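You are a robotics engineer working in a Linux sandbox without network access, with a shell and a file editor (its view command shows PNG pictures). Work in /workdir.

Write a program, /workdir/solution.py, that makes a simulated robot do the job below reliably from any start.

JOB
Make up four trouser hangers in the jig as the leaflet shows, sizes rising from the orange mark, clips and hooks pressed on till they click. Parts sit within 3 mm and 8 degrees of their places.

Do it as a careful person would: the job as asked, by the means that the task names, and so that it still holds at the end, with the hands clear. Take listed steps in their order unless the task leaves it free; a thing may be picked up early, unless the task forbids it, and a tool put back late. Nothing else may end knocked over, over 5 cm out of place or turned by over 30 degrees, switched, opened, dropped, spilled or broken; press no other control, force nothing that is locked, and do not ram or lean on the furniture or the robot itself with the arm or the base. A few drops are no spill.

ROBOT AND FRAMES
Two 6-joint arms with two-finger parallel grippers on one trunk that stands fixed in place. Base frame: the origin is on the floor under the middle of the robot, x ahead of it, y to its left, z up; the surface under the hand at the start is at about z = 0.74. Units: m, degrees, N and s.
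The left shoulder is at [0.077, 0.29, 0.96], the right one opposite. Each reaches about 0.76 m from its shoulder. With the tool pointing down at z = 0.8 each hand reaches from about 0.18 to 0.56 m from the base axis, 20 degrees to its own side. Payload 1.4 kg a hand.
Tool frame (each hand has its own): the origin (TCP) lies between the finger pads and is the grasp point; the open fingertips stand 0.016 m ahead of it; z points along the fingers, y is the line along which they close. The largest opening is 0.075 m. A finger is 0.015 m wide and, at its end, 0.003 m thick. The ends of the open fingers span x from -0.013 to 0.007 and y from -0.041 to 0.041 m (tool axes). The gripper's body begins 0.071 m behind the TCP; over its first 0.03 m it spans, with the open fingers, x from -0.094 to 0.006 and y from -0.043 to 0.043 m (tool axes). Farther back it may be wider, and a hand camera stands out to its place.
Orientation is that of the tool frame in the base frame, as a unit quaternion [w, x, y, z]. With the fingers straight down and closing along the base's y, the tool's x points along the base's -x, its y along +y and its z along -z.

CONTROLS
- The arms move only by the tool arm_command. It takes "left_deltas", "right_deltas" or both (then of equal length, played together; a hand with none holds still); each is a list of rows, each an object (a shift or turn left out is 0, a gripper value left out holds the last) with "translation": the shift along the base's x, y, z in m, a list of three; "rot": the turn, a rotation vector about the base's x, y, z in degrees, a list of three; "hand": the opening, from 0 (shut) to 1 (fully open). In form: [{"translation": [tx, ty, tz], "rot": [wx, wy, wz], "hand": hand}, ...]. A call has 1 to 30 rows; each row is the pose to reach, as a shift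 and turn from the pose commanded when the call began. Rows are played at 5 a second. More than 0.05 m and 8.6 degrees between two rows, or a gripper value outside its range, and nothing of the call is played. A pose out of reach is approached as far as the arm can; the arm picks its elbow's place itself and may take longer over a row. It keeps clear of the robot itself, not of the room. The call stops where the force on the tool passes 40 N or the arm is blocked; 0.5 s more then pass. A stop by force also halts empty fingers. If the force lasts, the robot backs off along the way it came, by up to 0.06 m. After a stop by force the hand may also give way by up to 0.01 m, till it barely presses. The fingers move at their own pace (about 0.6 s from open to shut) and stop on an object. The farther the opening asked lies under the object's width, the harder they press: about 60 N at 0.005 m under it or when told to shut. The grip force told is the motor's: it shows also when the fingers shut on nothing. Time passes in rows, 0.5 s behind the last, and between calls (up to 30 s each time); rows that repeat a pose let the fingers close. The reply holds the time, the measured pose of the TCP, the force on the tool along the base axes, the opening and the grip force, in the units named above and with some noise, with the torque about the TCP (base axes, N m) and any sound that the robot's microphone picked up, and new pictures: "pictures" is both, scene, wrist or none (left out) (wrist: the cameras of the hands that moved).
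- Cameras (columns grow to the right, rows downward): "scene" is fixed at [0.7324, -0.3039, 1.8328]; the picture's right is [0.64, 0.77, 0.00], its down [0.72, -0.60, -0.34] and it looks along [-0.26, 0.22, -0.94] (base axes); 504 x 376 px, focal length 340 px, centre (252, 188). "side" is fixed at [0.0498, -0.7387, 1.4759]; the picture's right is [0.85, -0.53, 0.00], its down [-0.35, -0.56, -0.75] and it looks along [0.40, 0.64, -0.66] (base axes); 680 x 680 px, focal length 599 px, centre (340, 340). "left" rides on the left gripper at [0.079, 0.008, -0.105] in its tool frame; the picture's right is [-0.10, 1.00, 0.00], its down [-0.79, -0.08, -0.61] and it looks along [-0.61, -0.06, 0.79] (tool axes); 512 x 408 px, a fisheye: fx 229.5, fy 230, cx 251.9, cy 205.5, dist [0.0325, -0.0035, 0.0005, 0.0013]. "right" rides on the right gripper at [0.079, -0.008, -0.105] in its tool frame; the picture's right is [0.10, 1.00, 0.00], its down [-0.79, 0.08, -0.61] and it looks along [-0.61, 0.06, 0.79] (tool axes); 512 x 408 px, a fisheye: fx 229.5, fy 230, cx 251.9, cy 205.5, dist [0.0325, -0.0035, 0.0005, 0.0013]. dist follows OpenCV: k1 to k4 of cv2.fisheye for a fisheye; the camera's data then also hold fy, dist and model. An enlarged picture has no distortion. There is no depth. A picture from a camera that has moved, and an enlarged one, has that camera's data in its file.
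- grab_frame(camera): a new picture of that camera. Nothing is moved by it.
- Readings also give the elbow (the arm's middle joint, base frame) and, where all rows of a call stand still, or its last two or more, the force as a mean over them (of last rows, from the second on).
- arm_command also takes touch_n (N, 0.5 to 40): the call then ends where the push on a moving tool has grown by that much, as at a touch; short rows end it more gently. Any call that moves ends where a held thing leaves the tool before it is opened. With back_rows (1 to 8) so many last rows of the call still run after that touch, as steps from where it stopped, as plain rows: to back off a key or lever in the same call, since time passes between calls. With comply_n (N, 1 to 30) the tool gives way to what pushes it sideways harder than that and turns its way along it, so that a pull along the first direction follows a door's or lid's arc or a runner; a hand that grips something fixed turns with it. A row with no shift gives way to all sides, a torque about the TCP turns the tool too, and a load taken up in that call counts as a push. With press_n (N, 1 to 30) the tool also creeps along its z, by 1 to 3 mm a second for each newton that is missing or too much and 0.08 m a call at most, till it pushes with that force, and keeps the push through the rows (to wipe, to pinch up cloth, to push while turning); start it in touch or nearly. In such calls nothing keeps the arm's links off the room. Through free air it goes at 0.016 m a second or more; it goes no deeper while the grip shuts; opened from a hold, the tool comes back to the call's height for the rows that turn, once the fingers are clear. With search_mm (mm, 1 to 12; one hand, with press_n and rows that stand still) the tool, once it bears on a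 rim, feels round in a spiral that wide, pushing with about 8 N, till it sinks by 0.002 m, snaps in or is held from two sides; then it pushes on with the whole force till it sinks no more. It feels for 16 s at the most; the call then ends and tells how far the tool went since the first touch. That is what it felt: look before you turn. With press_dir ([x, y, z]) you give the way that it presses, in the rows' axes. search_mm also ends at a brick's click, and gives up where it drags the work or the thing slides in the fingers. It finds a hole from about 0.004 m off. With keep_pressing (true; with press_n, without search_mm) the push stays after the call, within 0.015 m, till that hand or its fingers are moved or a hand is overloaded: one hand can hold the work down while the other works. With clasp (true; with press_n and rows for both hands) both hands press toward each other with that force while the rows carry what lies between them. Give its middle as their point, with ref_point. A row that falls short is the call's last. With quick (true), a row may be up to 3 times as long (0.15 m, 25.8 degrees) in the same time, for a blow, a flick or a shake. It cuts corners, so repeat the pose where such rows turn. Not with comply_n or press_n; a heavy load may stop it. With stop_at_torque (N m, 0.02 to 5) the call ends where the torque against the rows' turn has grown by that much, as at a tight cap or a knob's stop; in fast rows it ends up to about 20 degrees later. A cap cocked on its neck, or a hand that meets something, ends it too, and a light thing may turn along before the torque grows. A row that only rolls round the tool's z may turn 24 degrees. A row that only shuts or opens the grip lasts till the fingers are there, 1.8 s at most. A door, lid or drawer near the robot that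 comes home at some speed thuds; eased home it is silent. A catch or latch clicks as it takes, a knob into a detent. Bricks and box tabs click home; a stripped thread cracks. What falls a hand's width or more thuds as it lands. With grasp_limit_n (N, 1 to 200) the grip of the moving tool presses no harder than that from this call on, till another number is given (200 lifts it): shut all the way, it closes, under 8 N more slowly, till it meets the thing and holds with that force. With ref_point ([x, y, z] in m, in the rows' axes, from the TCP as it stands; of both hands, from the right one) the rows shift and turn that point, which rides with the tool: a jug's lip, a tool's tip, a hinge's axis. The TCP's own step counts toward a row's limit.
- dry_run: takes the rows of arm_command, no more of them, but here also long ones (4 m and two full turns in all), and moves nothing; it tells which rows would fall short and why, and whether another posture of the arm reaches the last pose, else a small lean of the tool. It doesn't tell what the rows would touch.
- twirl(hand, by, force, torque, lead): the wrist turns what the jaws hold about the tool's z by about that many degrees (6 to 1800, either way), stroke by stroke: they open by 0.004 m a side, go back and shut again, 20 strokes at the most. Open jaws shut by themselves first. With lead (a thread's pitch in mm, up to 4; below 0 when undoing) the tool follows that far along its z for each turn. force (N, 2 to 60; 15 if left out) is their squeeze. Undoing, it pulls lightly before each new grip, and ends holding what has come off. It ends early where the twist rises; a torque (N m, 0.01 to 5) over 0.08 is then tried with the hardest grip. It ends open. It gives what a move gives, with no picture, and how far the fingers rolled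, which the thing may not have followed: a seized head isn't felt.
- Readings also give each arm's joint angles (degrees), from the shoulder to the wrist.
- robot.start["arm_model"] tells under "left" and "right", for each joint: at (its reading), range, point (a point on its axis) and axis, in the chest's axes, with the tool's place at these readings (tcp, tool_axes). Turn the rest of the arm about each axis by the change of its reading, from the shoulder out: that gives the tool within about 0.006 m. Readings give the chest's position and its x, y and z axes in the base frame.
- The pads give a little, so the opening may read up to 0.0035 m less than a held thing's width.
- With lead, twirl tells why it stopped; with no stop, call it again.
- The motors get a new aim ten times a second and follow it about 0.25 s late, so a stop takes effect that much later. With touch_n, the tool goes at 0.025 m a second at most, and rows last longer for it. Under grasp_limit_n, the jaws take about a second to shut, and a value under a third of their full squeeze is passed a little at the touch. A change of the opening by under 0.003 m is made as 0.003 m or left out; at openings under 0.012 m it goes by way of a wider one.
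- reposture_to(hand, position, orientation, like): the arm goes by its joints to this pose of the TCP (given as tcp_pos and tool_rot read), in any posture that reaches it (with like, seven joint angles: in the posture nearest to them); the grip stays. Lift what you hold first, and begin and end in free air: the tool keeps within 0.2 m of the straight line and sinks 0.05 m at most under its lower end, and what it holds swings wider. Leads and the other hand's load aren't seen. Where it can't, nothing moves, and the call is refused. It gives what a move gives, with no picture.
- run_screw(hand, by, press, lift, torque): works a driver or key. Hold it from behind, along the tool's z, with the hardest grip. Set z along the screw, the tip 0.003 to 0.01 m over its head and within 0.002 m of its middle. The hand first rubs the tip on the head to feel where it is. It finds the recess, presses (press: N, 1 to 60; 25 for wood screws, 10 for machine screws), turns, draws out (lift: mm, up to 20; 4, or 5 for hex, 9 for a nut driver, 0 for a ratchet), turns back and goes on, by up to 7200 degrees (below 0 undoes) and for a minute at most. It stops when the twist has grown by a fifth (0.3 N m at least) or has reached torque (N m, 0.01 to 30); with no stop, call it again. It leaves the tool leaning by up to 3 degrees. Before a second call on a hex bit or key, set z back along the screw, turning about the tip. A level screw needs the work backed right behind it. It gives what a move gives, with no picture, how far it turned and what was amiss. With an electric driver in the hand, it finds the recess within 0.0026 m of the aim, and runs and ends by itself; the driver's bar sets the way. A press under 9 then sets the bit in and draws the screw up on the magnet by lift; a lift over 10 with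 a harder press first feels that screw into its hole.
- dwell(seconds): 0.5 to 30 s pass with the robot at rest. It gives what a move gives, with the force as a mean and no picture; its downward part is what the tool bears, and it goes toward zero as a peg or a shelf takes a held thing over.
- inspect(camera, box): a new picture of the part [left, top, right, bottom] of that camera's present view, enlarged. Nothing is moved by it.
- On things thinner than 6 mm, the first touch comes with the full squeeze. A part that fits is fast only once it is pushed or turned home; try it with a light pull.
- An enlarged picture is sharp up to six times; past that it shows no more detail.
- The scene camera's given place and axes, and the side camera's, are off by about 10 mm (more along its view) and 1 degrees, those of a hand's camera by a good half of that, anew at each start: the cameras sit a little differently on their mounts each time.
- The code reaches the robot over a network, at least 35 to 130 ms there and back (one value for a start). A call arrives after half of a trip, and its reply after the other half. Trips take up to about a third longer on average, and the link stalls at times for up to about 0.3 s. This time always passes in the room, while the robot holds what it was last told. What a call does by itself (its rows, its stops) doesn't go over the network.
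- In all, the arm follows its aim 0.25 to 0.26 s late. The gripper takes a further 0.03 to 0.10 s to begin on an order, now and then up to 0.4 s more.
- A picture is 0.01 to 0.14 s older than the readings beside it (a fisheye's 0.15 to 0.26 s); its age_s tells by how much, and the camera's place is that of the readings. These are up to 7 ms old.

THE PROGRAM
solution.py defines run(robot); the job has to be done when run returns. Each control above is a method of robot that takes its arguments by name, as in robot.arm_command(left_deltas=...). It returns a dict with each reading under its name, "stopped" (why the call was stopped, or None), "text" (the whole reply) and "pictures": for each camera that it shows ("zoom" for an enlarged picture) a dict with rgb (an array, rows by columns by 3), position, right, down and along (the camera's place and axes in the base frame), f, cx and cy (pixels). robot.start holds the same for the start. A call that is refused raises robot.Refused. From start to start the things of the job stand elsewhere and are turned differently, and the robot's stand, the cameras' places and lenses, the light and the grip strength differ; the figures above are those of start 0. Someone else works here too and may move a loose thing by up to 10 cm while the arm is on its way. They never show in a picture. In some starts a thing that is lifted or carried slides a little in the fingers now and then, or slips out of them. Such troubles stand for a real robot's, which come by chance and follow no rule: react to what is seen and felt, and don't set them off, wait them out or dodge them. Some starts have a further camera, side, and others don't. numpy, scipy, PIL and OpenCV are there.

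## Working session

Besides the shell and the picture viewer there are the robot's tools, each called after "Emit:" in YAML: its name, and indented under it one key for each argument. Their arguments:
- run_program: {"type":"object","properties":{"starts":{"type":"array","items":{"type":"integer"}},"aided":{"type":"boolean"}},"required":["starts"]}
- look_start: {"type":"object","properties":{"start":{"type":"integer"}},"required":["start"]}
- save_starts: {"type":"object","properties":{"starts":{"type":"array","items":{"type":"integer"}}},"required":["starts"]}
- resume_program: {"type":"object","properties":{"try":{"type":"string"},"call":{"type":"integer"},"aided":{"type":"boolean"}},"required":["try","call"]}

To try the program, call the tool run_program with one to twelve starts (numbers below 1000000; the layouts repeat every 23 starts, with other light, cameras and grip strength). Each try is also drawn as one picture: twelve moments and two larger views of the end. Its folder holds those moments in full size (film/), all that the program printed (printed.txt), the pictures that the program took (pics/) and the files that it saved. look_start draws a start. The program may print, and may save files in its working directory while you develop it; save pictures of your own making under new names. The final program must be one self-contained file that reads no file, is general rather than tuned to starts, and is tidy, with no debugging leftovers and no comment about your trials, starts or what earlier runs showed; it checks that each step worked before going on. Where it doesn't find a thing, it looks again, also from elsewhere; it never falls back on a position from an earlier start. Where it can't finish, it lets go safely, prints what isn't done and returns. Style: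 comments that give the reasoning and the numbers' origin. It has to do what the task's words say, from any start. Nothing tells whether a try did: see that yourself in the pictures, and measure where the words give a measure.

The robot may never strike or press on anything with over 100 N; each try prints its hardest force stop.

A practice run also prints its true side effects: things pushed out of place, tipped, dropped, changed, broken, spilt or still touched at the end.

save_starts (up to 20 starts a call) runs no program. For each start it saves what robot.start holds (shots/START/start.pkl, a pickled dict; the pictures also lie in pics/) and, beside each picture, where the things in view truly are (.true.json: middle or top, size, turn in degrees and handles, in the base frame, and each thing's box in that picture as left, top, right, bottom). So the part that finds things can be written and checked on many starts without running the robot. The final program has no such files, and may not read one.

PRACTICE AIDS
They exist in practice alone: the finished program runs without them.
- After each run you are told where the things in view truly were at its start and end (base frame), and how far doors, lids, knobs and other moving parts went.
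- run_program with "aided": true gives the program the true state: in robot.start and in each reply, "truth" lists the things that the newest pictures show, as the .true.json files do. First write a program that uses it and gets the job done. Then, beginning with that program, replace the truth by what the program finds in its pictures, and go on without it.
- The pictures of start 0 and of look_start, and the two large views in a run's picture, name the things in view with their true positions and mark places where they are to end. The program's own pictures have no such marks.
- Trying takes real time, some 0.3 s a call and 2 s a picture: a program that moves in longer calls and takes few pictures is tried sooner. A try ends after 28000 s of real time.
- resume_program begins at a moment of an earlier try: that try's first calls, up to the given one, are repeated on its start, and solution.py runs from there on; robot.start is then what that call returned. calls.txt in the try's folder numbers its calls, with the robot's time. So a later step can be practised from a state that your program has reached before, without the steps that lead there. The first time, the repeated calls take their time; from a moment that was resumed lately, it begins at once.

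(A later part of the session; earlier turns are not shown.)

```bash
cd /workdir && wc -l src/*.py exp/*.py dev/*.py && cat src/kin.py src/fit.py
```

```text
  184 src/arm.py
  256 src/fit.py
   66 src/kin.py
   62 src/parts.py
   68 exp/base.py
   56 exp/base2.py
   29 exp/e1.py
   41 exp/e2.py
   10 exp/e3.py
   31 exp/e4.py
    8 exp/e5.py
   37 dev/bundle.py
   11 dev/lg.py
   13 dev/mont.py
   30 dev/pre.py
   39 dev/pshapes.py
    9 dev/t1.py
   35 dev/t2.py
   34 dev/t3.py
   17 dev/truth.py
 1036 total
import math
import numpy as np
import cv2
from scipy.spatial.transform import Rotation

def rot(v):
    return cv2.Rodrigues(np.asarray(v, float))[0]
def rotvec(R):
    return Rotation.from_matrix(R).as_rotvec()
def rx(a):
    c, s = math.cos(a), math.sin(a)
    return np.array([[1, 0, 0], [0, c, -s], [0, s, c]])
def ry(a):
    c, s = math.cos(a), math.sin(a)
    return np.array([[c, 0, s], [0, 1, 0], [-s, 0, c]])
def rz(a):
    c, s = math.cos(a), math.sin(a)
    return np.array([[c, -s, 0], [s, c, 0], [0, 0, 1]])
def pose(R=None, p=(0, 0, 0)):
    T = np.eye(4)
    if R is not None:
        T[:3, :3] = R
    T[:3, 3] = p
    return T
def inv(T):
    return pose(T[:3, :3].T, -T[:3, :3].T @ T[:3, 3])
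def apply(T, P):
    return np.asarray(P) @ T[:3, :3].T + T[:3, 3]
DEG = math.pi / 180
BASE = {'left': np.array([0.06, 0.3, 0.96]), 'right': np.array([0.06, -0.3, 0.96])}
LOW = np.array([-140, -88, 2, -88, -88, -118]) * DEG
HIGH = np.array([140, 118, 175, 88, 88, 118]) * DEG
def joints_of(side, a):
    s = -1 if side == 'left' else 1
    return np.array([s * a[0], a[1], a[3], a[4], s * (a[5] - 90), s * a[6]]) * DEG
def chain(side, q):
    R1 = rz(q[0]); p2 = BASE[side] + R1 @ [0.02, 0, 0]
    p3 = p2 + R1 @ ry(q[1]) @ [0, 0, 0.264]
    p4 = p3 + R1 @ ry(q[1] + q[2]) @ [-0.06, 0, 0.245]
    R4 = R1 @ ry(q[1] + q[2] + q[3])
    p5 = p4 + R4 @ [0, 0, 0.074]
    R = R4 @ rx(q[4]) @ rz(q[5])
    return (np.array([BASE[side], p2, p3, p4, p5, p5]),
            np.array([R1[:, 2], R1[:, 1], R1[:, 1], R1[:, 1], R4[:, 0], R[:, 2]]),
            pose(R, p5 + R @ [0.044, 0, 0.1663]))
def fk(side, q):
    return chain(side, q)[2]
def ik(side, T):
    w = T[:3, 3] - T[:3, :3] @ [0.044, 0, 0.1663] - BASE[side]
    head = math.atan2(w[1], w[0])
    M = rz(-head) @ T[:3, :3]
    a = math.asin(max(-1, min(1, -M[1, 2])))
    pitch = math.atan2(M[0, 2], M[2, 2]) % (2 * math.pi)
    b = math.atan2(M[1, 0], M[1, 1])
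    r = math.hypot(w[0], w[1]) - 0.02 - 0.074 * math.sin(pitch)
    z = w[2] - 0.074 * math.cos(pitch)
    l1, l2 = 0.264, math.hypot(0.06, 0.245)
    c = (r * r + z * z - l1 * l1 - l2 * l2) / (2 * l1 * l2)
    if abs(c) > 1:
        return None
    e = math.acos(c)
    q1 = math.atan2(r, z) - math.atan2(l2 * math.sin(e), l1 + l2 * c)
    q2 = e + math.atan2(0.06, 0.245)
    q = np.array([head, q1, q2, pitch - q1 - q2, a, b])
    return q if np.all(q > LOW) and np.all(q < HIGH) else None
DOWN = np.diag([-1.0, 1, -1])

# ---------------------------------------------------------------- shapes
from scipy.spatial import ConvexHull
from scipy.linalg import block_diag


def box(x, y, z):
    return [(a, b, c) for a in x for b in y for c in z]


def lathe(profile, sides=24, at=(0, 0)):
    turn = np.arange(sides) * 2 * math.pi / sides
    return [(at[0] + r * math.cos(a), at[1] + r * math.sin(a), z) for r, z in profile for a in turn]


class Shape:
    """A rigid thing as a union of convex pieces (corner lists in mm), with points along its edges."""

    def __init__(self, pieces, step=1.0):
        self.pieces = [np.asarray(p, float) / 1000 for p in pieces]
        planes, rows = [], []
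        for k, corners in enumerate(self.pieces):
            hull = ConvexHull(corners)
            eq = hull.equations
            planes.append(eq[np.unique(eq.round(5) + 0.0, axis=0, return_index=True)[1]])
            for i, m in np.ndindex(hull.neighbors.shape):
                j = hull.neighbors[i, m]
                if i < j and eq[i, :3] @ eq[j, :3] < 0.9995:
                    a, b = corners[np.delete(hull.simplices[i], m)]
                    length = np.linalg.norm(b - a)
                    n = max(1, round(length * 1000 / step))
                    rows += [(*(a + (b - a) * (t + 0.5) / n), *((b - a) / length), *eq[i, :3], *eq[j, :3], k)
                             for t in range(n)]
        most = max(map(len, planes))
        self.planes = np.array([np.vstack([p] + [p[:1]] * (most - len(p))) for p in planes])
        self.corners = np.vstack(self.pieces)
        self.lows = np.array([p.min(0) for p in self.pieces])
        self.highs = np.array([p.max(0) for p in self.pieces])
        # Where another piece covers one of an edge's two faces it is a joint and shows nothing.
        rows = np.array(rows)
        aside = 2e-4 * (rows[:, 6:9] - rows[:, 9:12])
        rows = rows[~(self.holds(rows[:, :3] + aside) | self.holds(rows[:, :3] - aside))]
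        self.points, self.along, self.owner = rows[:, :3], rows[:, 3:6], rows[:, 12].astype(int)
        self.faces = rows[:, 6:12].reshape(-1, 2, 3)
        self.sharp = (self.faces[:, 0] * self.faces[:, 1]).sum(1) < 0.72

    def holds(self, points):
        inside = np.zeros(len(points), bool)
        for planes in self.planes:
            inside |= (points @ planes[:, :3].T + planes[:, 3]).max(1) < -1e-6
        return inside

    def first_hit(self, eye, points, shrink=0.0):
        """Where each ray from the eye first meets the shape (1: at its point, inf: never)."""
        rays = points - eye
        rays = np.where(np.abs(rays) < 1e-9, 1e-9, rays)
        a = (self.lows - eye)[None] / rays[:, None]
        b = (self.highs - eye)[None] / rays[:, None]
        ray, piece = np.nonzero(np.minimum(a, b).max(2) <= np.maximum(a, b).min(2))
        room = (-(self.planes[..., :3] @ eye + self.planes[..., 3]) - shrink)[piece]
        rate = np.einsum('nfk,nk->nf', self.planes[piece, :, :3], rays[ray])
        rate = np.where(np.abs(rate) < 1e-12, 1e-12, rate)
        enter = np.where(rate < 0, room / rate, -np.inf).max(1)
        leave = np.where(rate > 0, room / rate, np.inf).min(1)
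        hit = (enter < leave) & (enter > 0)
        first = np.full(len(points), np.inf)
        np.minimum.at(first, ray[hit], enter[hit])
        return first


# ---------------------------------------------------------------- fitting shapes to pictures
class Thing:
    """A shape (or a camera) at a pose T, with the covariance of a shift and a turn in world axes."""

    def __init__(self, shape, T, cov=None):
        self.shape, self.T = shape, T
        self.cov = np.zeros((6, 6)) if cov is None else cov


def spread(mm, degrees, axes=np.eye(3)):
    """A pose covariance from standard deviations along and about the given axes."""
    A = block_diag(axes * np.asarray(mm) / 1000, axes * np.asarray(degrees) * DEG)
    return A @ A.T


def nudged(T, d):
    return pose(rot(d[3:]) @ T[:3, :3], T[:3, 3] + d[:3])


class View(Thing):
    """An enlarged picture: a pinhole camera whose pixel centres lie at half coordinates."""

    def __init__(self, picture, T, cov=None):
        super().__init__(None, T, cov)
        self.f, self.centre = picture['f'], np.array([picture['cx'], picture['cy']]) - 0.5
        self.rgb = cv2.GaussianBlur(np.asarray(picture['rgb'], np.float32), (0, 0), 0.9)
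        self.size = np.array(self.rgb.shape[1::-1])
        self.dx = cv2.Sobel(self.rgb, -1, 1, 0, scale=1 / 8)
        self.dy = cv2.Sobel(self.rgb, -1, 0, 1, scale=1 / 8)
        self.grain = float(np.median(np.abs(self.dx.mean(2)))) + 0.05
        self.screens = []

    def project(self, points):
        c = apply(inv(self.T), points)
        return self.centre + self.f * c[..., :2] / np.maximum(c[..., 2:], 1e-4)

    def ray(self, pixels):
        flat = (np.asarray(pixels, float) - self.centre) / self.f
        return np.concatenate([flat, np.ones(flat.shape[:-1] + (1,))], -1) @ self.T[:3, :3].T

    def inside(self, pixels, margin=3):
        return np.all((pixels > margin) & (pixels < self.size - 1 - margin), -1)

    def sample(self, image, pixels):
        pixels = np.asarray(pixels, np.float32)
        if pixels.ndim == 2:
            return self.sample(image, pixels[None])[0]
        return cv2.remap(image, pixels[..., 0], pixels[..., 1], cv2.INTER_LINEAR, borderMode=cv2.BORDER_REPLICATE)

    def hidden(self, points, but=None):
        out = np.zeros(len(points), bool)
        for screen in self.screens:
            if screen is not but:
                back = inv(screen.T)
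                out |= screen.shape.first_hit(apply(back, self.T[:3, 3]), apply(back, points), 3e-4) < 0.995
        return out

    def edges(self, thing, most):
        """Visible edge points of a thing: place, outward normal of the sight plane, is it outline."""
        s, eye = thing.shape, apply(inv(thing.T), self.T[:3, 3])
        facing = np.einsum('esk,ek->es', s.faces, eye - s.points) > 0
        ids = np.nonzero((facing[:, 0] != facing[:, 1]) | (facing.all(1) & s.sharp))[0]
        ids = ids[self.inside(self.project(apply(thing.T, s.points[ids])))]
        ids = thinned(ids, 2 * most)
        sight = s.points[ids] - eye
        far = np.linalg.norm(sight, axis=1)
        out = np.cross(s.along[ids], sight)
        across = np.linalg.norm(out, axis=1) + 1e-12
        out *= (np.where((out * s.faces[ids].sum(1)).sum(1) < 0, -1, 1) / across)[:, None]
        points = apply(thing.T, s.points[ids])
        seen = (s.first_hit(eye, s.points[ids], 5e-5) > 1 - 3e-4 / far) & (across > 0.3 * far)
        keep = thinned(np.nonzero(seen & ~self.hidden(points, thing))[0], most)
        outline = np.isinf(s.first_hit(eye, s.points[ids[keep]] + 4e-4 * out[keep]))
        return points[keep], out[keep] @ thing.T[:3, :3].T, outline, ids[keep]

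    def steps_across(self, pixels, normals, reach, outline, likeness, keep=6):
        """The strongest colour steps along each normal: their offsets in pixels, and weights 0..1."""
        offsets = np.arange(-reach - 3, reach + 4)
        line = pixels[:, None] + offsets[None, :, None] * normals[:, None]
        dx, dy, rgb = (self.sample(image, line) for image in (self.dx, self.dy, self.rgb))
        nx, ny = normals[:, 0, None, None], normals[:, 1, None, None]
        across = np.sqrt(((dx * nx + dy * ny) ** 2).mean(2))
        along = ((dy * nx - dx * ny) ** 2).mean(2)[:, 3:-3]
        a, b, c = across[:, 2:-4], across[:, 3:-3], across[:, 4:-2]
        # A real edge is a narrow peak; a shadow's soft border is as steep three pixels off.
        narrow = np.maximum(b - 0.7 * np.minimum(across[:, :-6], across[:, 6:]), 0) ** 2
        floor = (4 * self.grain + 0.012 * rgb[:, 3:-3].mean(2)) ** 2
        weight = narrow / (narrow + floor) * (b * b / (b * b + along + 1e-9)) ** 5
        weight *= (b >= a) & (b > c) & self.inside(line[:, 3:-3], 1)
        if likeness:
            like = likeness(rgb[:, 1:-5], rgb[:, 5:-1])
            weight *= np.where(outline[:, None], like, 0.6)
        place = offsets[3:-3] + np.clip(0.5 * (a - c) / np.minimum(a - 2 * b + c, -1e-6), -0.5, 0.5)
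        best = np.argsort(-weight, 1)[:, :keep]
        return np.take_along_axis(place, best, 1), np.take_along_axis(weight, best, 1)


def thinned(ids, most):
    return ids if len(ids) <= most else ids[np.linspace(0, len(ids) - 1, most).astype(int)]


class Fit:
    """A Kalman filter over the poses of some things and cameras, fed with edges in pictures."""

    DRAWS = np.random.default_rng(0).normal(size=(1500, 6)) * np.linspace(0, 1, 1500)[:, None] ** 0.2 * 1.4

    def __init__(self, *things):
        self.things = list(things)
        self.cov = block_diag(*(t.cov for t in things))

    def observe(self, view, thing, likeness=None, need=0.35, most=260):
        """Match the thing's edges in the view. Gives the share found; under `need` nothing changes."""
        before = [t.T for t in self.things]
        state, quality = np.zeros(len(self.cov)), 0.0
        slots = [self.things.index(t) if t in self.things else None for t in (view, thing)]
        for attempt in range(3):
            points, out, outline, ids = view.edges(thing, most)
            if len(points) < 12:
                quality = 0.0
                break
            depth = (points - view.T[:3, 3]) @ view.T[:3, 2]
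            normals = out @ view.T[:3, :2]
            flat = np.linalg.norm(normals, axis=1)
            scale = view.f / depth / flat
            J = np.zeros((len(points), len(state)))
            for slot, t, sign in zip(slots, (view, thing), (-1, 1)):
                if slot is not None:
                    J[:, 6 * slot:6 * slot + 6] = sign * scale[:, None] * np.hstack([out, np.cross(points - t.T[:3, 3], out)])
            # Only six directions of the state move this thing in this view: work in those, whitened.
            values, vectors = np.linalg.eigh(self.cov)
            root = vectors * np.sqrt(np.maximum(values, 0))
            basis = root @ np.linalg.svd(J @ root, full_matrices=False)[2][:6].T
            A = J @ basis
            doubt = np.percentile(np.linalg.norm(A, axis=1), 85)
            sigma = math.hypot(0.7, 1.5e-4 * np.median(scale))
            reach = int(np.clip(3 * doubt if attempt == 0 else 0, 4 * sigma + 3, 90))
            place, weight = view.steps_across(view.project(points), normals / flat[:, None], reach, outline,
                                              likeness, 3 + reach // 8)
            place = place + (J @ state)[:, None]
            share = min(1.0, 40 / len(points))
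            if attempt == 0:
                blur = max(sigma, doubt / 3)
                tries = self.best_draws(A, place, weight, blur, share, reach)
                blurs = np.geomspace(blur, sigma, 9)
            else:
                tries = np.linalg.lstsq(A, J @ state, rcond=1e-9)[0][None]
                blurs = np.geomspace(2 * sigma, sigma, 5)
            z, found, trust = self.settle(tries, A, place, weight, blurs, share)
            moved = np.abs(A @ z - J @ state).max()
            state, quality = basis @ z, float(found[outline].mean() if outline.sum() > 11 else found.mean())
            for k, t in enumerate(self.things):
                t.T = nudged(before[k], state[6 * k:6 * k + 6])
            if moved < 2 and (attempt or reach < 12):
                break
        if quality < need:
            for t, T in zip(self.things, before):
                t.T = T
            return quality
        left = np.linalg.inv(np.eye(6) + A.T @ (A * trust[:, None]))
        self.cov = self.cov - basis @ (np.eye(6) - left) @ basis.T
        self.surprise = float(z @ z)
        self.count = len(points)
        for k, t in enumerate(self.things):
            t.cov = self.cov[6 * k:6 * k + 6, 6 * k:6 * k + 6]
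        return quality

    def best_draws(self, A, place, weight, blur, share, reach):
        """Of many poses drawn from the prior, those whose edges lie best on the picture's."""
        grid = np.arange(-reach - 1, reach + 2)
        table = np.log(0.15 + (weight[..., None] * np.exp(-0.5 * ((grid - place[..., None]) / blur) ** 2)).max(1))
        cells = np.clip(np.rint(self.DRAWS @ A.T).astype(int) + reach + 1, 0, len(grid) - 1)
        score = share * table[np.arange(len(A)), cells].sum(1) - 0.25 * (self.DRAWS ** 2).sum(1)
        return self.DRAWS[np.r_[0, np.argsort(-score)[:19]]]

    @staticmethod
    def settle(tries, A, place, weight, blurs, share):
        """Soft matching with a shrinking tolerance from each try; gives the best outcome."""
        for blur in [*blurs, blurs[-1], blurs[-1]]:
            near = weight * np.exp(-0.5 * ((place - (tries @ A.T)[..., None]) / (1.3 * blur)) ** 2)
            total = near.sum(2) + 1e-9
            trust = share * total / (total + 0.15) / blur ** 2
            H = np.eye(6) + (A.T * trust[:, None]) @ A
            tries = np.linalg.solve(H, ((trust * (near * place).sum(2) / total) @ A)[..., None])[..., 0]
        found = near.max(2)
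        k = np.argmax(share * np.log(0.15 + found).sum(1) - 0.5 * (tries ** 2).sum(1))
        return tries[k], found[k], trust[k]
```

```bash
cd /workdir && cat src/parts.py src/arm.py
```

```text
# ---------------------------------------------------------------- the parts, in mm
def jig_pieces():
    pieces = [box((-115, 115), (-130, 130), (0, 4)), box((-115.2, -101), (-70, 70), (0, 4.3))]
    gaps = [-118.85, -90, -30, 30, 90, 118.85]
    for s in (-1, 1):
        pieces.append(box((-115, 115), (s * 110, s * 130), (4, 41)))
        pieces.append([(x, s * y, z) for x in (-115, 115)
                       for y, z in ((120.6, 41), (130, 41), (130, 52), (122.7, 52), (120.6, 48.6))])
        pieces += [box((a + 3.85, b - 3.85), (s * 110, s * 120.6), (41, 48.6))
                   + box((a + 5.85, b - 5.85), (s * 110, s * 120.6), (52,)) for a, b in zip(gaps, gaps[1:])]
    return pieces


def bar_pieces(sides=24):
    bumps = [[(x, s * at + y, z) for x in (-3.2, 3.2) for y, z in ((-3.2, 17.8), (0, 23), (3.2, 17.8))]
             for s in (-1, 1) for at in (65, 93)]
    return [box((-3.25, 3.25), (-119.8, 119.8), (0.2, 17.8)), lathe([(10, 4), (10, 22)], sides),
            lathe([(5.9, 22), (5.9, 38)], sides), lathe([(2.55, 37), (2.55, 38.25)], 12)] + bumps


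def clip_pieces():
    pieces = [box((-8.1, 8.1), (-11, 11), (41, 45))]
    for s in (-1, 1):
        for profile in (((6, 0), (8.1, 0), (8.1, 41), (4, 41), (4, 4.4)), ((4.6, 45), (8.1, 45), (9.5, 55.7), (6.9, 56))):
            pieces.append([(s * x, y, z) for y in (-11, 11) for x, z in profile])
        pieces.append(box((s * 8.1, s * 8.7), (-4, 4), (20, 44)))
    return pieces


def marker_pieces(sides=24):
    return [lathe([(11, 0), (11, 16)], sides), lathe([(6.4, -0.25), (6.4, 16.25)], sides)]


LOOP_Z, LOOP_R = 71.7, 20.3
WIRE = np.array([(0, 29.5), (0, 45)] + [(-LOOP_R * math.cos(a), LOOP_Z + LOOP_R * math.sin(a))
                                        for a in np.linspace(-71, 199, 15) * DEG])


def hook_pieces(sides=24):
    runs = np.diff(WIRE, axis=0)
    runs /= np.linalg.norm(runs, axis=1)[:, None]
    mitres = np.vstack([runs[:1], runs]) + np.vstack([runs, runs[-1:]])
    mitres *= 2 / (mitres * mitres).sum(1)[:, None]
    rings = [[(a, y + b * v, z - b * u) for a, b, _ in lathe([(2, 0)], sides // 2)]
             for (y, z), (u, v) in zip(WIRE, mitres)]
    return [lathe([(1.2, 0), (2, 1.2), (2, 12)], sides // 2), lathe([(7.5, 12), (7.5, 26), (4, 29.5)], sides)] + \
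        [a + b for a, b in zip(rings, rings[1:])]


def finger_pieces(s):
    """The finger on side s of the tool, with its pad in the plane y = 0."""
    levels = [box((-4, 7), (0, s * 2.7), (16,)), box((-30, 7), (0, s * 6.5), (-11,)),
              box((-60, 7), (s * 2.5, s * 15.5), (-42,)), box((-98, 7), (s * 3.5, s * 19), (-53,)),
              box((-98, 7), (s * 4.5, s * 22), (-66,))]
    return [a + b for a, b in zip(levels, levels[1:])]


JIG, BAR, CLIP, MARKER, HOOK = (Shape(jig_pieces(), 2), Shape(bar_pieces()), Shape(clip_pieces(), 0.8),
                                Shape(marker_pieces(), 0.7), Shape(hook_pieces()))
FINGERS = [Shape(finger_pieces(s)) for s in (-1, 1)]
PALM = Shape([box((-97, 7), (-44, 44), (-90, -64))], 6)

# ---------------------------------------------------------------- cameras and arms
def camera_pose(picture):
    u, _, v = np.linalg.svd(np.array([picture['right'], picture['down'], picture['along']]).T)
    return pose(u @ v, picture['position'])


def pose_error(A, B):
    """The shift and turn that take pose B to pose A."""
    return np.r_[A[:3, 3] - B[:3, 3], rotvec(A[:3, :3] @ B[:3, :3].T)]


class Link:
    """The robot, with its newest readings."""

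    def __init__(self, robot):
        self.robot, self.read = robot, dict(robot.start)

    def call(self, name, **arguments):
        reply = getattr(self.robot, name)(**arguments)
        self.read.update(reply)
        return reply

    def enlarge(self, camera, T, points, margin):
        """A picture of the points and a margin round them, from the camera thought to be at T."""
        lens = self.lenses[camera]
        c = apply(inv(T), np.atleast_2d(points))
        far = np.linalg.norm(c, axis=1)[:, None]
        sideways = np.cross(c, [0, 1, 0]) / far
        c = np.vstack([c + s * margin * d for s in (-1, 1) for d in (sideways, np.cross(c, sideways) / far)])
        if 'dist' in lens:
            r = np.hypot(c[:, 0], c[:, 1]) + 1e-9
            angle = np.minimum(np.arctan2(r, c[:, 2]), 62 * DEG)
            flat = c[:, :2] * (angle * (1 + lens['dist'][0] * angle ** 2) / r)[:, None]
        else:
            flat = c[:, :2] / c[:, 2:]
        pixels = flat * lens['f'] + [lens['cx'], lens['cy']]
        size = np.array(lens['rgb'].shape[1::-1])
        low = np.clip(np.floor(pixels.min(0)), 0, size - 30)
        high = np.clip(np.ceil(pixels.max(0)), low + 30, size)
        return self.call('inspect', camera=camera, box=[int(v) for v in (*low, *high)])['pictures']['zoom']


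class Arm:
    STIFFNESS = np.array([330, 435, 370, 14, 14, 14])
    # Unknowns: camera shift and turn on its mount, joint zeros, sag of four joints, shift of the base.
    DOUBT = np.r_[[0.005] * 3, [0.6 * DEG] * 3, np.array([1.5, 1, 1, 2.5, 2.5, 3]) * DEG,
                  np.array([0.06, 0.15, 0.3, 0.3]) * DEG, 0.02, 0.02, 0.003, 0.15 * DEG, 0.15 * DEG]

    def __init__(self, link, side):
        self.link, self.side = link, side
        self.errors, self.errors_cov = np.zeros(len(self.DOUBT)), np.diag(self.DOUBT ** 2)
        self.nominal_mount = inv(self.reading()[1]) @ camera_pose(link.lenses[side])
        self.opening = 0.075

    def get(self, name):
        return self.link.read[f'{self.side}_{name}']

    def reading(self):
        """Joint angles and tool pose as read. The position is told more finely than the angles."""
        q = joints_of(self.side, self.get('joint angles'))
        return q, pose(fk(self.side, q)[:3, :3], self.get('tcp_pos'))

    def bent(self, q, errors):
        """How far the joints truly are from their readings: a zero error, and sag under the links' weight."""
        points, axes, T = chain(self.side, q)
        centres = np.array([*(points[1:4] + points[2:5]) / 2, apply(T, [-0.044, 0, -0.11])])
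        weights = -9.81 * np.array([1.5, 1.0, 0.5, 1.1])
        levers = np.array([weights[j:] @ (centres[j:] - points[j + 1]) for j in range(4)])
        torques = axes[1:5, 0] * levers[:, 1] - axes[1:5, 1] * levers[:, 0]
        return errors[6:12] + np.r_[0, errors[12:16] * torques, 0]

    def footing(self, errors):
        return pose(rot([*errors[19:], 0]), BASE[self.side] + errors[16:19]) @ pose(None, -BASE[self.side])

    def true_pose(self, q, errors=None):
        errors = self.errors if errors is None else errors
        return self.footing(errors) @ fk(self.side, q + self.bent(q, errors))

    def tool(self, errors=None):
        q, T = self.reading()
        true = self.true_pose(q, errors)
        true[:3, 3] += T[:3, 3] - fk(self.side, q)[:3, 3]
        return true

    def mount(self, errors=None):
        return nudged(self.nominal_mount, (self.errors if errors is None else errors)[:6])

    def camera(self, errors=None):
        return self.tool(errors) @ self.mount(errors)

    def joints_for(self, T):
        """The readings at which the tool truly is at T; None if out of reach."""
        true = ik(self.side, inv(self.footing(self.errors)) @ T)
        if true is None:
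            return None
        return true - self.bent(true - self.errors[6:12], self.errors)

    def slope(self, predict, errors):
        here = predict(errors)
        return np.array([pose_error(predict(errors + d), here) for d in 1e-4 * np.eye(len(errors))]).T / 1e-4

    def learn(self, predict, seen, cov):
        """Kalman update of the arm's errors from one measured pose."""
        errors = self.errors
        for _ in range(2):
            H = self.slope(predict, errors)
            gain = self.errors_cov @ H.T @ np.linalg.inv(H @ self.errors_cov @ H.T + cov)
            errors = self.errors + gain @ (pose_error(seen, predict(errors)) + H @ (errors - self.errors))
        self.errors, self.errors_cov = errors, self.errors_cov - gain @ H @ self.errors_cov

    def hand_things(self, T):
        half = self.get('finger_gap') / 2
        return [Thing(shape, T @ pose(None, (0, y, 0))) for shape, y in zip([*FINGERS, PALM], (-half, half, 0))]

    def look(self, points, margin, cov=None):
        T = self.camera()
        view = View(self.link.enlarge(self.side, T, points, margin), T, spread(1.0, 0.25) if cov is None else cov)
        view.screens = self.hand_things(self.tool())
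        return view

    def send(self, poses, origin, opening=None, **options):
        """Play poses (as read) as rows, which count from the pose `origin`."""
        if opening is not None:
            self.opening = opening
        rows = []
        for T in poses:
            d = pose_error(T, origin)
            rows.append({'translation': d[:3].tolist(), 'rot': (d[3:] / DEG).tolist()})
            if opening is not None:
                rows[-1]['hand'] = float(np.clip(opening / 0.075, 0, 1))
        return self.link.call('arm_command', **{self.side + '_deltas': rows}, **options)

    def follow(self, waypoints, pace=1.0, **options):
        """Go through joint readings, in rows of at most 36 mm and 7 degrees times `pace`, easing in and out."""
        q, origin = self.reading()
        fine = [origin]
        for goal in waypoints:
            n = int(np.abs(goal - q).max() / DEG) + 1
            fine += [fk(self.side, q + (goal - q) * (k + 1) / n) for k in range(n)]
            q = goal
        moves = np.array([pose_error(b, a) for a, b in zip(fine, fine[1:])])
        cost = np.maximum(np.linalg.norm(moves[:, :3], axis=1) / 0.036, np.linalg.norm(moves[:, 3:], axis=1) / (7 * DEG))
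        total = np.r_[0, np.cumsum(cost + 1e-9)]
        n = int(total[-1] / pace) + (3 if total[-1] > 0.15 else 1)
        sizes = np.minimum(1, np.minimum(np.arange(n) + 1, np.arange(n)[::-1] + 0.6) / 2)
        poses = []
        for at in np.cumsum(sizes) / sizes.sum() * total[-1]:
            k = min(np.searchsorted(total, at) - 1, len(moves) - 1)
            poses.append(nudged(fine[k], moves[k] * (at - total[k]) / (total[k + 1] - total[k])))
        for k in range(0, len(poses), 30):
            reply = self.send(poses[k:k + 30], origin, **options)
            origin = poses[k:k + 30][-1]
            if reply['stopped']:
                break
        return reply

    def line(self, T, pace=0.35, **options):
        """Take the tool straight to the true pose T."""
        here = self.tool()
        d = pose_error(T, here)
        n = int(max(np.linalg.norm(d[:3]) / 0.008, np.linalg.norm(d[3:]) / (3 * DEG))) + 1
        waypoints = [self.joints_for(nudged(here, d * (k + 1) / n)) for k in range(n)]
        return self.follow([q for q in waypoints if q is not None], pace, **options)

    def settle(self, T, within=0.0004):
        """Friction leaves the tool a millimetre or two off: send the rest until the readings agree."""
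        goal = fk(self.side, self.joints_for(T))
        for k in range(8):
            now = self.reading()[1]
            d = pose_error(goal, now)
            if np.linalg.norm(d[:3]) < within and np.linalg.norm(d[3:]) < 0.7 * DEG:
                break
            self.send([nudged(now, d * np.repeat([0.9, 0.9 if np.linalg.norm(d[3:]) > 0.6 * DEG else 0], 3))], now)
        return k

    def grip(self, opening, force=None, rows=1):
        now = self.reading()[1]
        self.send([now] * rows, now, opening, **({} if force is None else {'grasp_limit_n': force}))
        return self.get('finger_gap')

    def jacobian(self, q, point):
        points, axes, _ = chain(self.side, q)
        return np.cross(axes, point - points).T
```

```bash
cd /workdir && cat exp/base2.py exp/e5.py dev/truth.py dev/lg.py dev/mont.py dev/pre.py; ls runs runs/008_start11 shots start0 start0/pics
```

```text
import pickle, time, traceback
LOG=[]; TXT=[]
np.set_printoptions(precision=2,suppress=True,linewidth=170)
def say(*a): TXT.append(' '.join(str(x) for x in a))
class LLink(Link):
    n=0
    def call(s,name,**k):
        r=Link.call(s,name,**k); s.n+=1
        LOG.append({**{a:b for a,b in s.read.items() if a not in('pictures','arm_model')},'pictures':r.get('pictures'),'tag':s.tag,'cam':k.get('camera'),'args':k})
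        extra=[t for t in r['text'].split('\n') if not t.startswith(('left_','right_','chest','time','left joints','right joints')) and 'times; it' not in t]
        if extra: say('  call',s.n,extra)
        return r
def drawn(v,things,gamma=.75):
    im=np.ascontiguousarray((255*(v.rgb[...,::-1].clip(0,255)/255)**gamma).astype(np.uint8))
    for t in things:
        P,o,ol,_=v.edges(t,700)
        for u,k in zip(v.project(P)+.5,ol): im[int(u[1]),int(u[0])]=(0,0,255) if k else (0,255,0)
    return im
NP=[0]
def shot(v,things,name):
    NP[0]+=1; im=drawn(v,things); cv2.putText(im,f'{NP[0]} {name}',(4,14),0,.5,(255,0,255),1); cv2.imwrite(f'v{NP[0]:03d}_{name}.jpg',im,[1,92])
def tool_at(p,yaw,lean,roll=0,at=(0,0,0)):
    R=rz(yaw*DEG)@ry(-lean*DEG)@rx(roll*DEG)@DOWN; return pose(R,np.array(p)-R@np.array(at))
def go(a,T,**k):
    q=a.joints_for(T)
    if q is None: raise RuntimeError('no ik %s'%T)
    return a.follow([q],**k)
def up(a,d,**k): return a.line(pose(None,(0,0,d))@a.tool(),**k)
def parkq(side): return np.array([70 if side=='left' else -70,15,85,75,0,0])*DEG
def setup(robot,jxy):
    link=LLink(robot); link.tag='cal'; link.lenses=robot.start['pictures']
    A={s:Arm(link,s) for s in('left','right')}
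    J=Thing(JIG,pose(None,[*jxy,.749]))
    for s in A: A[s].follow([parkq(s)])
    for s,a in A.items():
        g=1 if s=='left' else -1
        for p,yaw,lean,roll in (((.02,.06,.2),-35,0,0),((.05,.02,.16),0,20,10),((-.02,.0,.2),-100,5,10),((.0,-.03,.15),-70,25,-15),((0,.12,.18),30,5,-15),((.1,.02,.12),-15,40,0)):
            T=tool_at(J.T[:3,3]+[p[0],g*p[1],p[2]],g*yaw,lean,g*roll)
            if a.joints_for(T) is None: say('skip'); continue
            go(a,T); a.send([np.eye(4)],np.eye(4))
            H=a.slope(a.camera,a.errors)
            v=a.look(apply(J.T,JIG.corners),.01,2*H@a.errors_cov@H.T+spread(3,1)); T0=v.T
            q=Fit(v).observe(v,J); say(s,round(q,2),pose_error(v.T,T0)*[1000,1000,1000,57,57,57])
            if q>.4: a.learn(a.camera,v.T,v.cov+spread(.3,.08))
        link.tag='fing'
        go(a,tool_at(J.T[:3,3]+[.06,g*.3,.12],0,10))
        for o in(.07,.02):
            a.grip(o,rows=3); v=a.look(apply(a.tool(),[[0,-o/2-.008,.016],[0,o/2+.008,.016],[0,0,-.025]]),.008); LOG[-1]['mount']=a.mount()
        link.tag='cal'
        say(a.errors/a.DOUBT, np.sqrt(np.diag(a.errors_cov))[:3]*1000)
        a.follow([parkq(s)])
    return link,A,J
def run(robot):
    try: main(robot)
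    except Exception: say(traceback.format_exc())
    pickle.dump(LOG,open('log.pkl','wb')); open('out.txt','w').write('\n'.join(TXT)+'\n')
def main(robot):
    b=[t for t in robot.start['truth'] if 'bar' in t['name']]
    ys=[t['centre'][1] for t in b]; y=max(ys,key=ys.count); x=[t['centre'][0] for t in b if t['centre'][1]==y][0]
    k=round(((x*1000-235)%50)/2); x0=x-.052*k
    link,A,J=setup(robot,(x0+.145,y-.29))
    a=A['left']; rng=np.random.default_rng(0); T=tool_at(J.T[:3,3]+[.05,0,.1],0,45); go(a,T)
    for k in range(8):
        T=pose(None,rng.normal(0,.002 if k%2 else .01,3))@T; a.line(T); e=pose_error(a.tool(),T); n=a.settle(T,.0003); say(n,e*[1000,1000,1000,57,57,57],pose_error(a.tool(),T)*[1000,1000,1000,57,57,57])
import json,glob,numpy as np
def things(s):
    out={}
    for f in glob.glob(f'/workdir/shots/{s}/pics/*.true.json'):
        for t in json.load(open(f))['things']:
            out[(t['name'],tuple(t.get('centre',t.get('top',[]))))]=t
    return [out[k] for k in sorted(out)]
if __name__=='__main__':
    names=set()
    for s in list(range(26))+[46]:
        T=things(s)
        for t in T: names.add((t['name'],tuple(t['size']),tuple(t.keys())))
        def f(t): c=t['centre']; return '(%d,%d,%d y%d t%d)'%(c[0]*1000,c[1]*1000,c[2]*1000,t['yaw'],t['tilt'])
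        print(s,'B',' '.join(f(t) for t in T if 'bar' in t['name']))
        print('  H',' '.join(f(t) for t in T if 'hook' in t['name']))
        print('  M',' '.join(t['name'][0]+f(t) for t in T if 'marker' in t['name']))
    print(names)
import pickle,sys,glob
sys.path.insert(0,'/workdir/dev')
from mont import mont
def load(n):
    n=str(n).split('_'); pat=f'/workdir/runs/{int(n[0]):03d}_'+('start'+n[1] if len(n)>1 else '*')
    return pickle.load(open(glob.glob(pat+'/log.pkl')[0],'rb'))
def pics(L,t): return [p['rgb'][...,::-1] for l in L if l['tag']==t and l['pictures'] for k,p in l['pictures'].items() if k=='zoom']
if __name__=='__main__':
    n,tag,cols,scale=sys.argv[1:5]; P=pics(load(n),tag)
    if len(sys.argv)>5: P=eval('P['+sys.argv[5]+']')
    mont(P,int(cols),'/workdir/view/a.png',float(scale))
import cv2, numpy as np, sys
def mont(ims, cols, path, scale=1):
    ims=[cv2.resize(i,None,fx=scale,fy=scale,interpolation=cv2.INTER_CUBIC if scale>1 else cv2.INTER_AREA) if scale!=1 else i for i in ims]
    h=max(i.shape[0] for i in ims); w=max(i.shape[1] for i in ims)
    rows=(len(ims)+cols-1)//cols
    M=np.zeros((rows*h,cols*w,3),np.uint8)
    for k,i in enumerate(ims):
        if i.ndim==2: i=np.dstack([i]*3)
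        M[k//cols*h:k//cols*h+i.shape[0],k%cols*w:k%cols*w+i.shape[1]]=i
    cv2.imwrite(path,M)
if __name__=='__main__':
    out,cols,scale=sys.argv[1],int(sys.argv[2]),float(sys.argv[3])
    mont([cv2.imread(f) for f in sys.argv[4:]],cols,out,scale)
import sys
sys.path.insert(0,'/workdir/dev')
from lg import *
exec(open('/workdir/src/kin.py').read()); exec(open('/workdir/exp/base.py').read())
np.set_printoptions(precision=4,suppress=True,linewidth=170)
def Tof(l,side):
    w,x,y,z=l[side+'_tool_rot']; return pose(Rotation.from_quat([x,y,z,w]).as_matrix(), l[side+'_tcp_pos'])
def rect(p,Tc,o,a,b,ra,rb,res,grid=10,gamma=.6):
    A,B=np.meshgrid(np.arange(ra[0],ra[1],res),np.arange(rb[0],rb[1],res))
    P=o+(A.reshape(-1,1)*a+B.reshape(-1,1)*b)/1000
    u=pix(p,Tc,P).astype(np.float32).reshape(*A.shape,2)-.5
    im=cv2.remap(np.ascontiguousarray(p['rgb'][...,::-1]),u[...,0],u[...,1],cv2.INTER_CUBIC)
    im=(255*(im/255.)**gamma).astype(np.uint8); o=im.copy()
    if grid:
        for v in range(int(np.ceil(ra[0]/grid))*grid,int(ra[1]),grid):
            k=int((v-ra[0])/res); cv2.line(o,(k,0),(k,9999),(0,255,255) if v else (0,0,255),1)
        for v in range(int(np.ceil(rb[0]/grid))*grid,int(rb[1]),grid):
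            k=int((v-rb[0])/res); cv2.line(o,(0,k),(9999,k),(0,255,255) if v else (0,0,255),1)
        im=cv2.addWeighted(im,.7,o,.3,0)
        for v in range(int(np.ceil(ra[0]/grid))*grid,int(ra[1]),grid): cv2.putText(im,str(v),(int((v-ra[0])/res)-8,10),0,.35,(0,0,255),1)
        for v in range(int(np.ceil(rb[0]/grid))*grid,int(rb[1]),grid): cv2.putText(im,str(v),(0,int((v-rb[0])/res)+3),0,.35,(0,0,255),1)
    return im
exec(open('/workdir/src/fit.py').read())
def draw(v,things,gamma=.7,most=900,scale=1):
    im=np.ascontiguousarray((255*(v.rgb[...,::-1].clip(0,255)/255)**gamma).astype(np.uint8))
    if scale!=1: im=cv2.resize(im,None,fx=scale,fy=scale,interpolation=cv2.INTER_CUBIC)
    for t in things:
        P,o,ol,_=v.edges(t,most)
        for u,k in zip((v.project(P)+.5)*scale,ol): im[int(u[1]),int(u[0])]=(0,0,255) if k else (0,255,0)
    return im
runs:
003_start0
004_start0
005_start30
005_start7
006_start30
007_start30
008_start11
008_start21

runs/008_start11:
calls.txt
film
film.png
log.pkl
out.txt
pics
printed.txt
solution.py

shots:
0
1
10
11
12
13
14
15
16
17
18
19
2
20
21
22
23
24
25
3
4
46
5
6
7
8
9

start0:
pics

start0/pics:
000_left.json
000_left.png
000_right.json
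000_right.png
000_scene.json
000_scene.png
000_side.json
000_side.png
```

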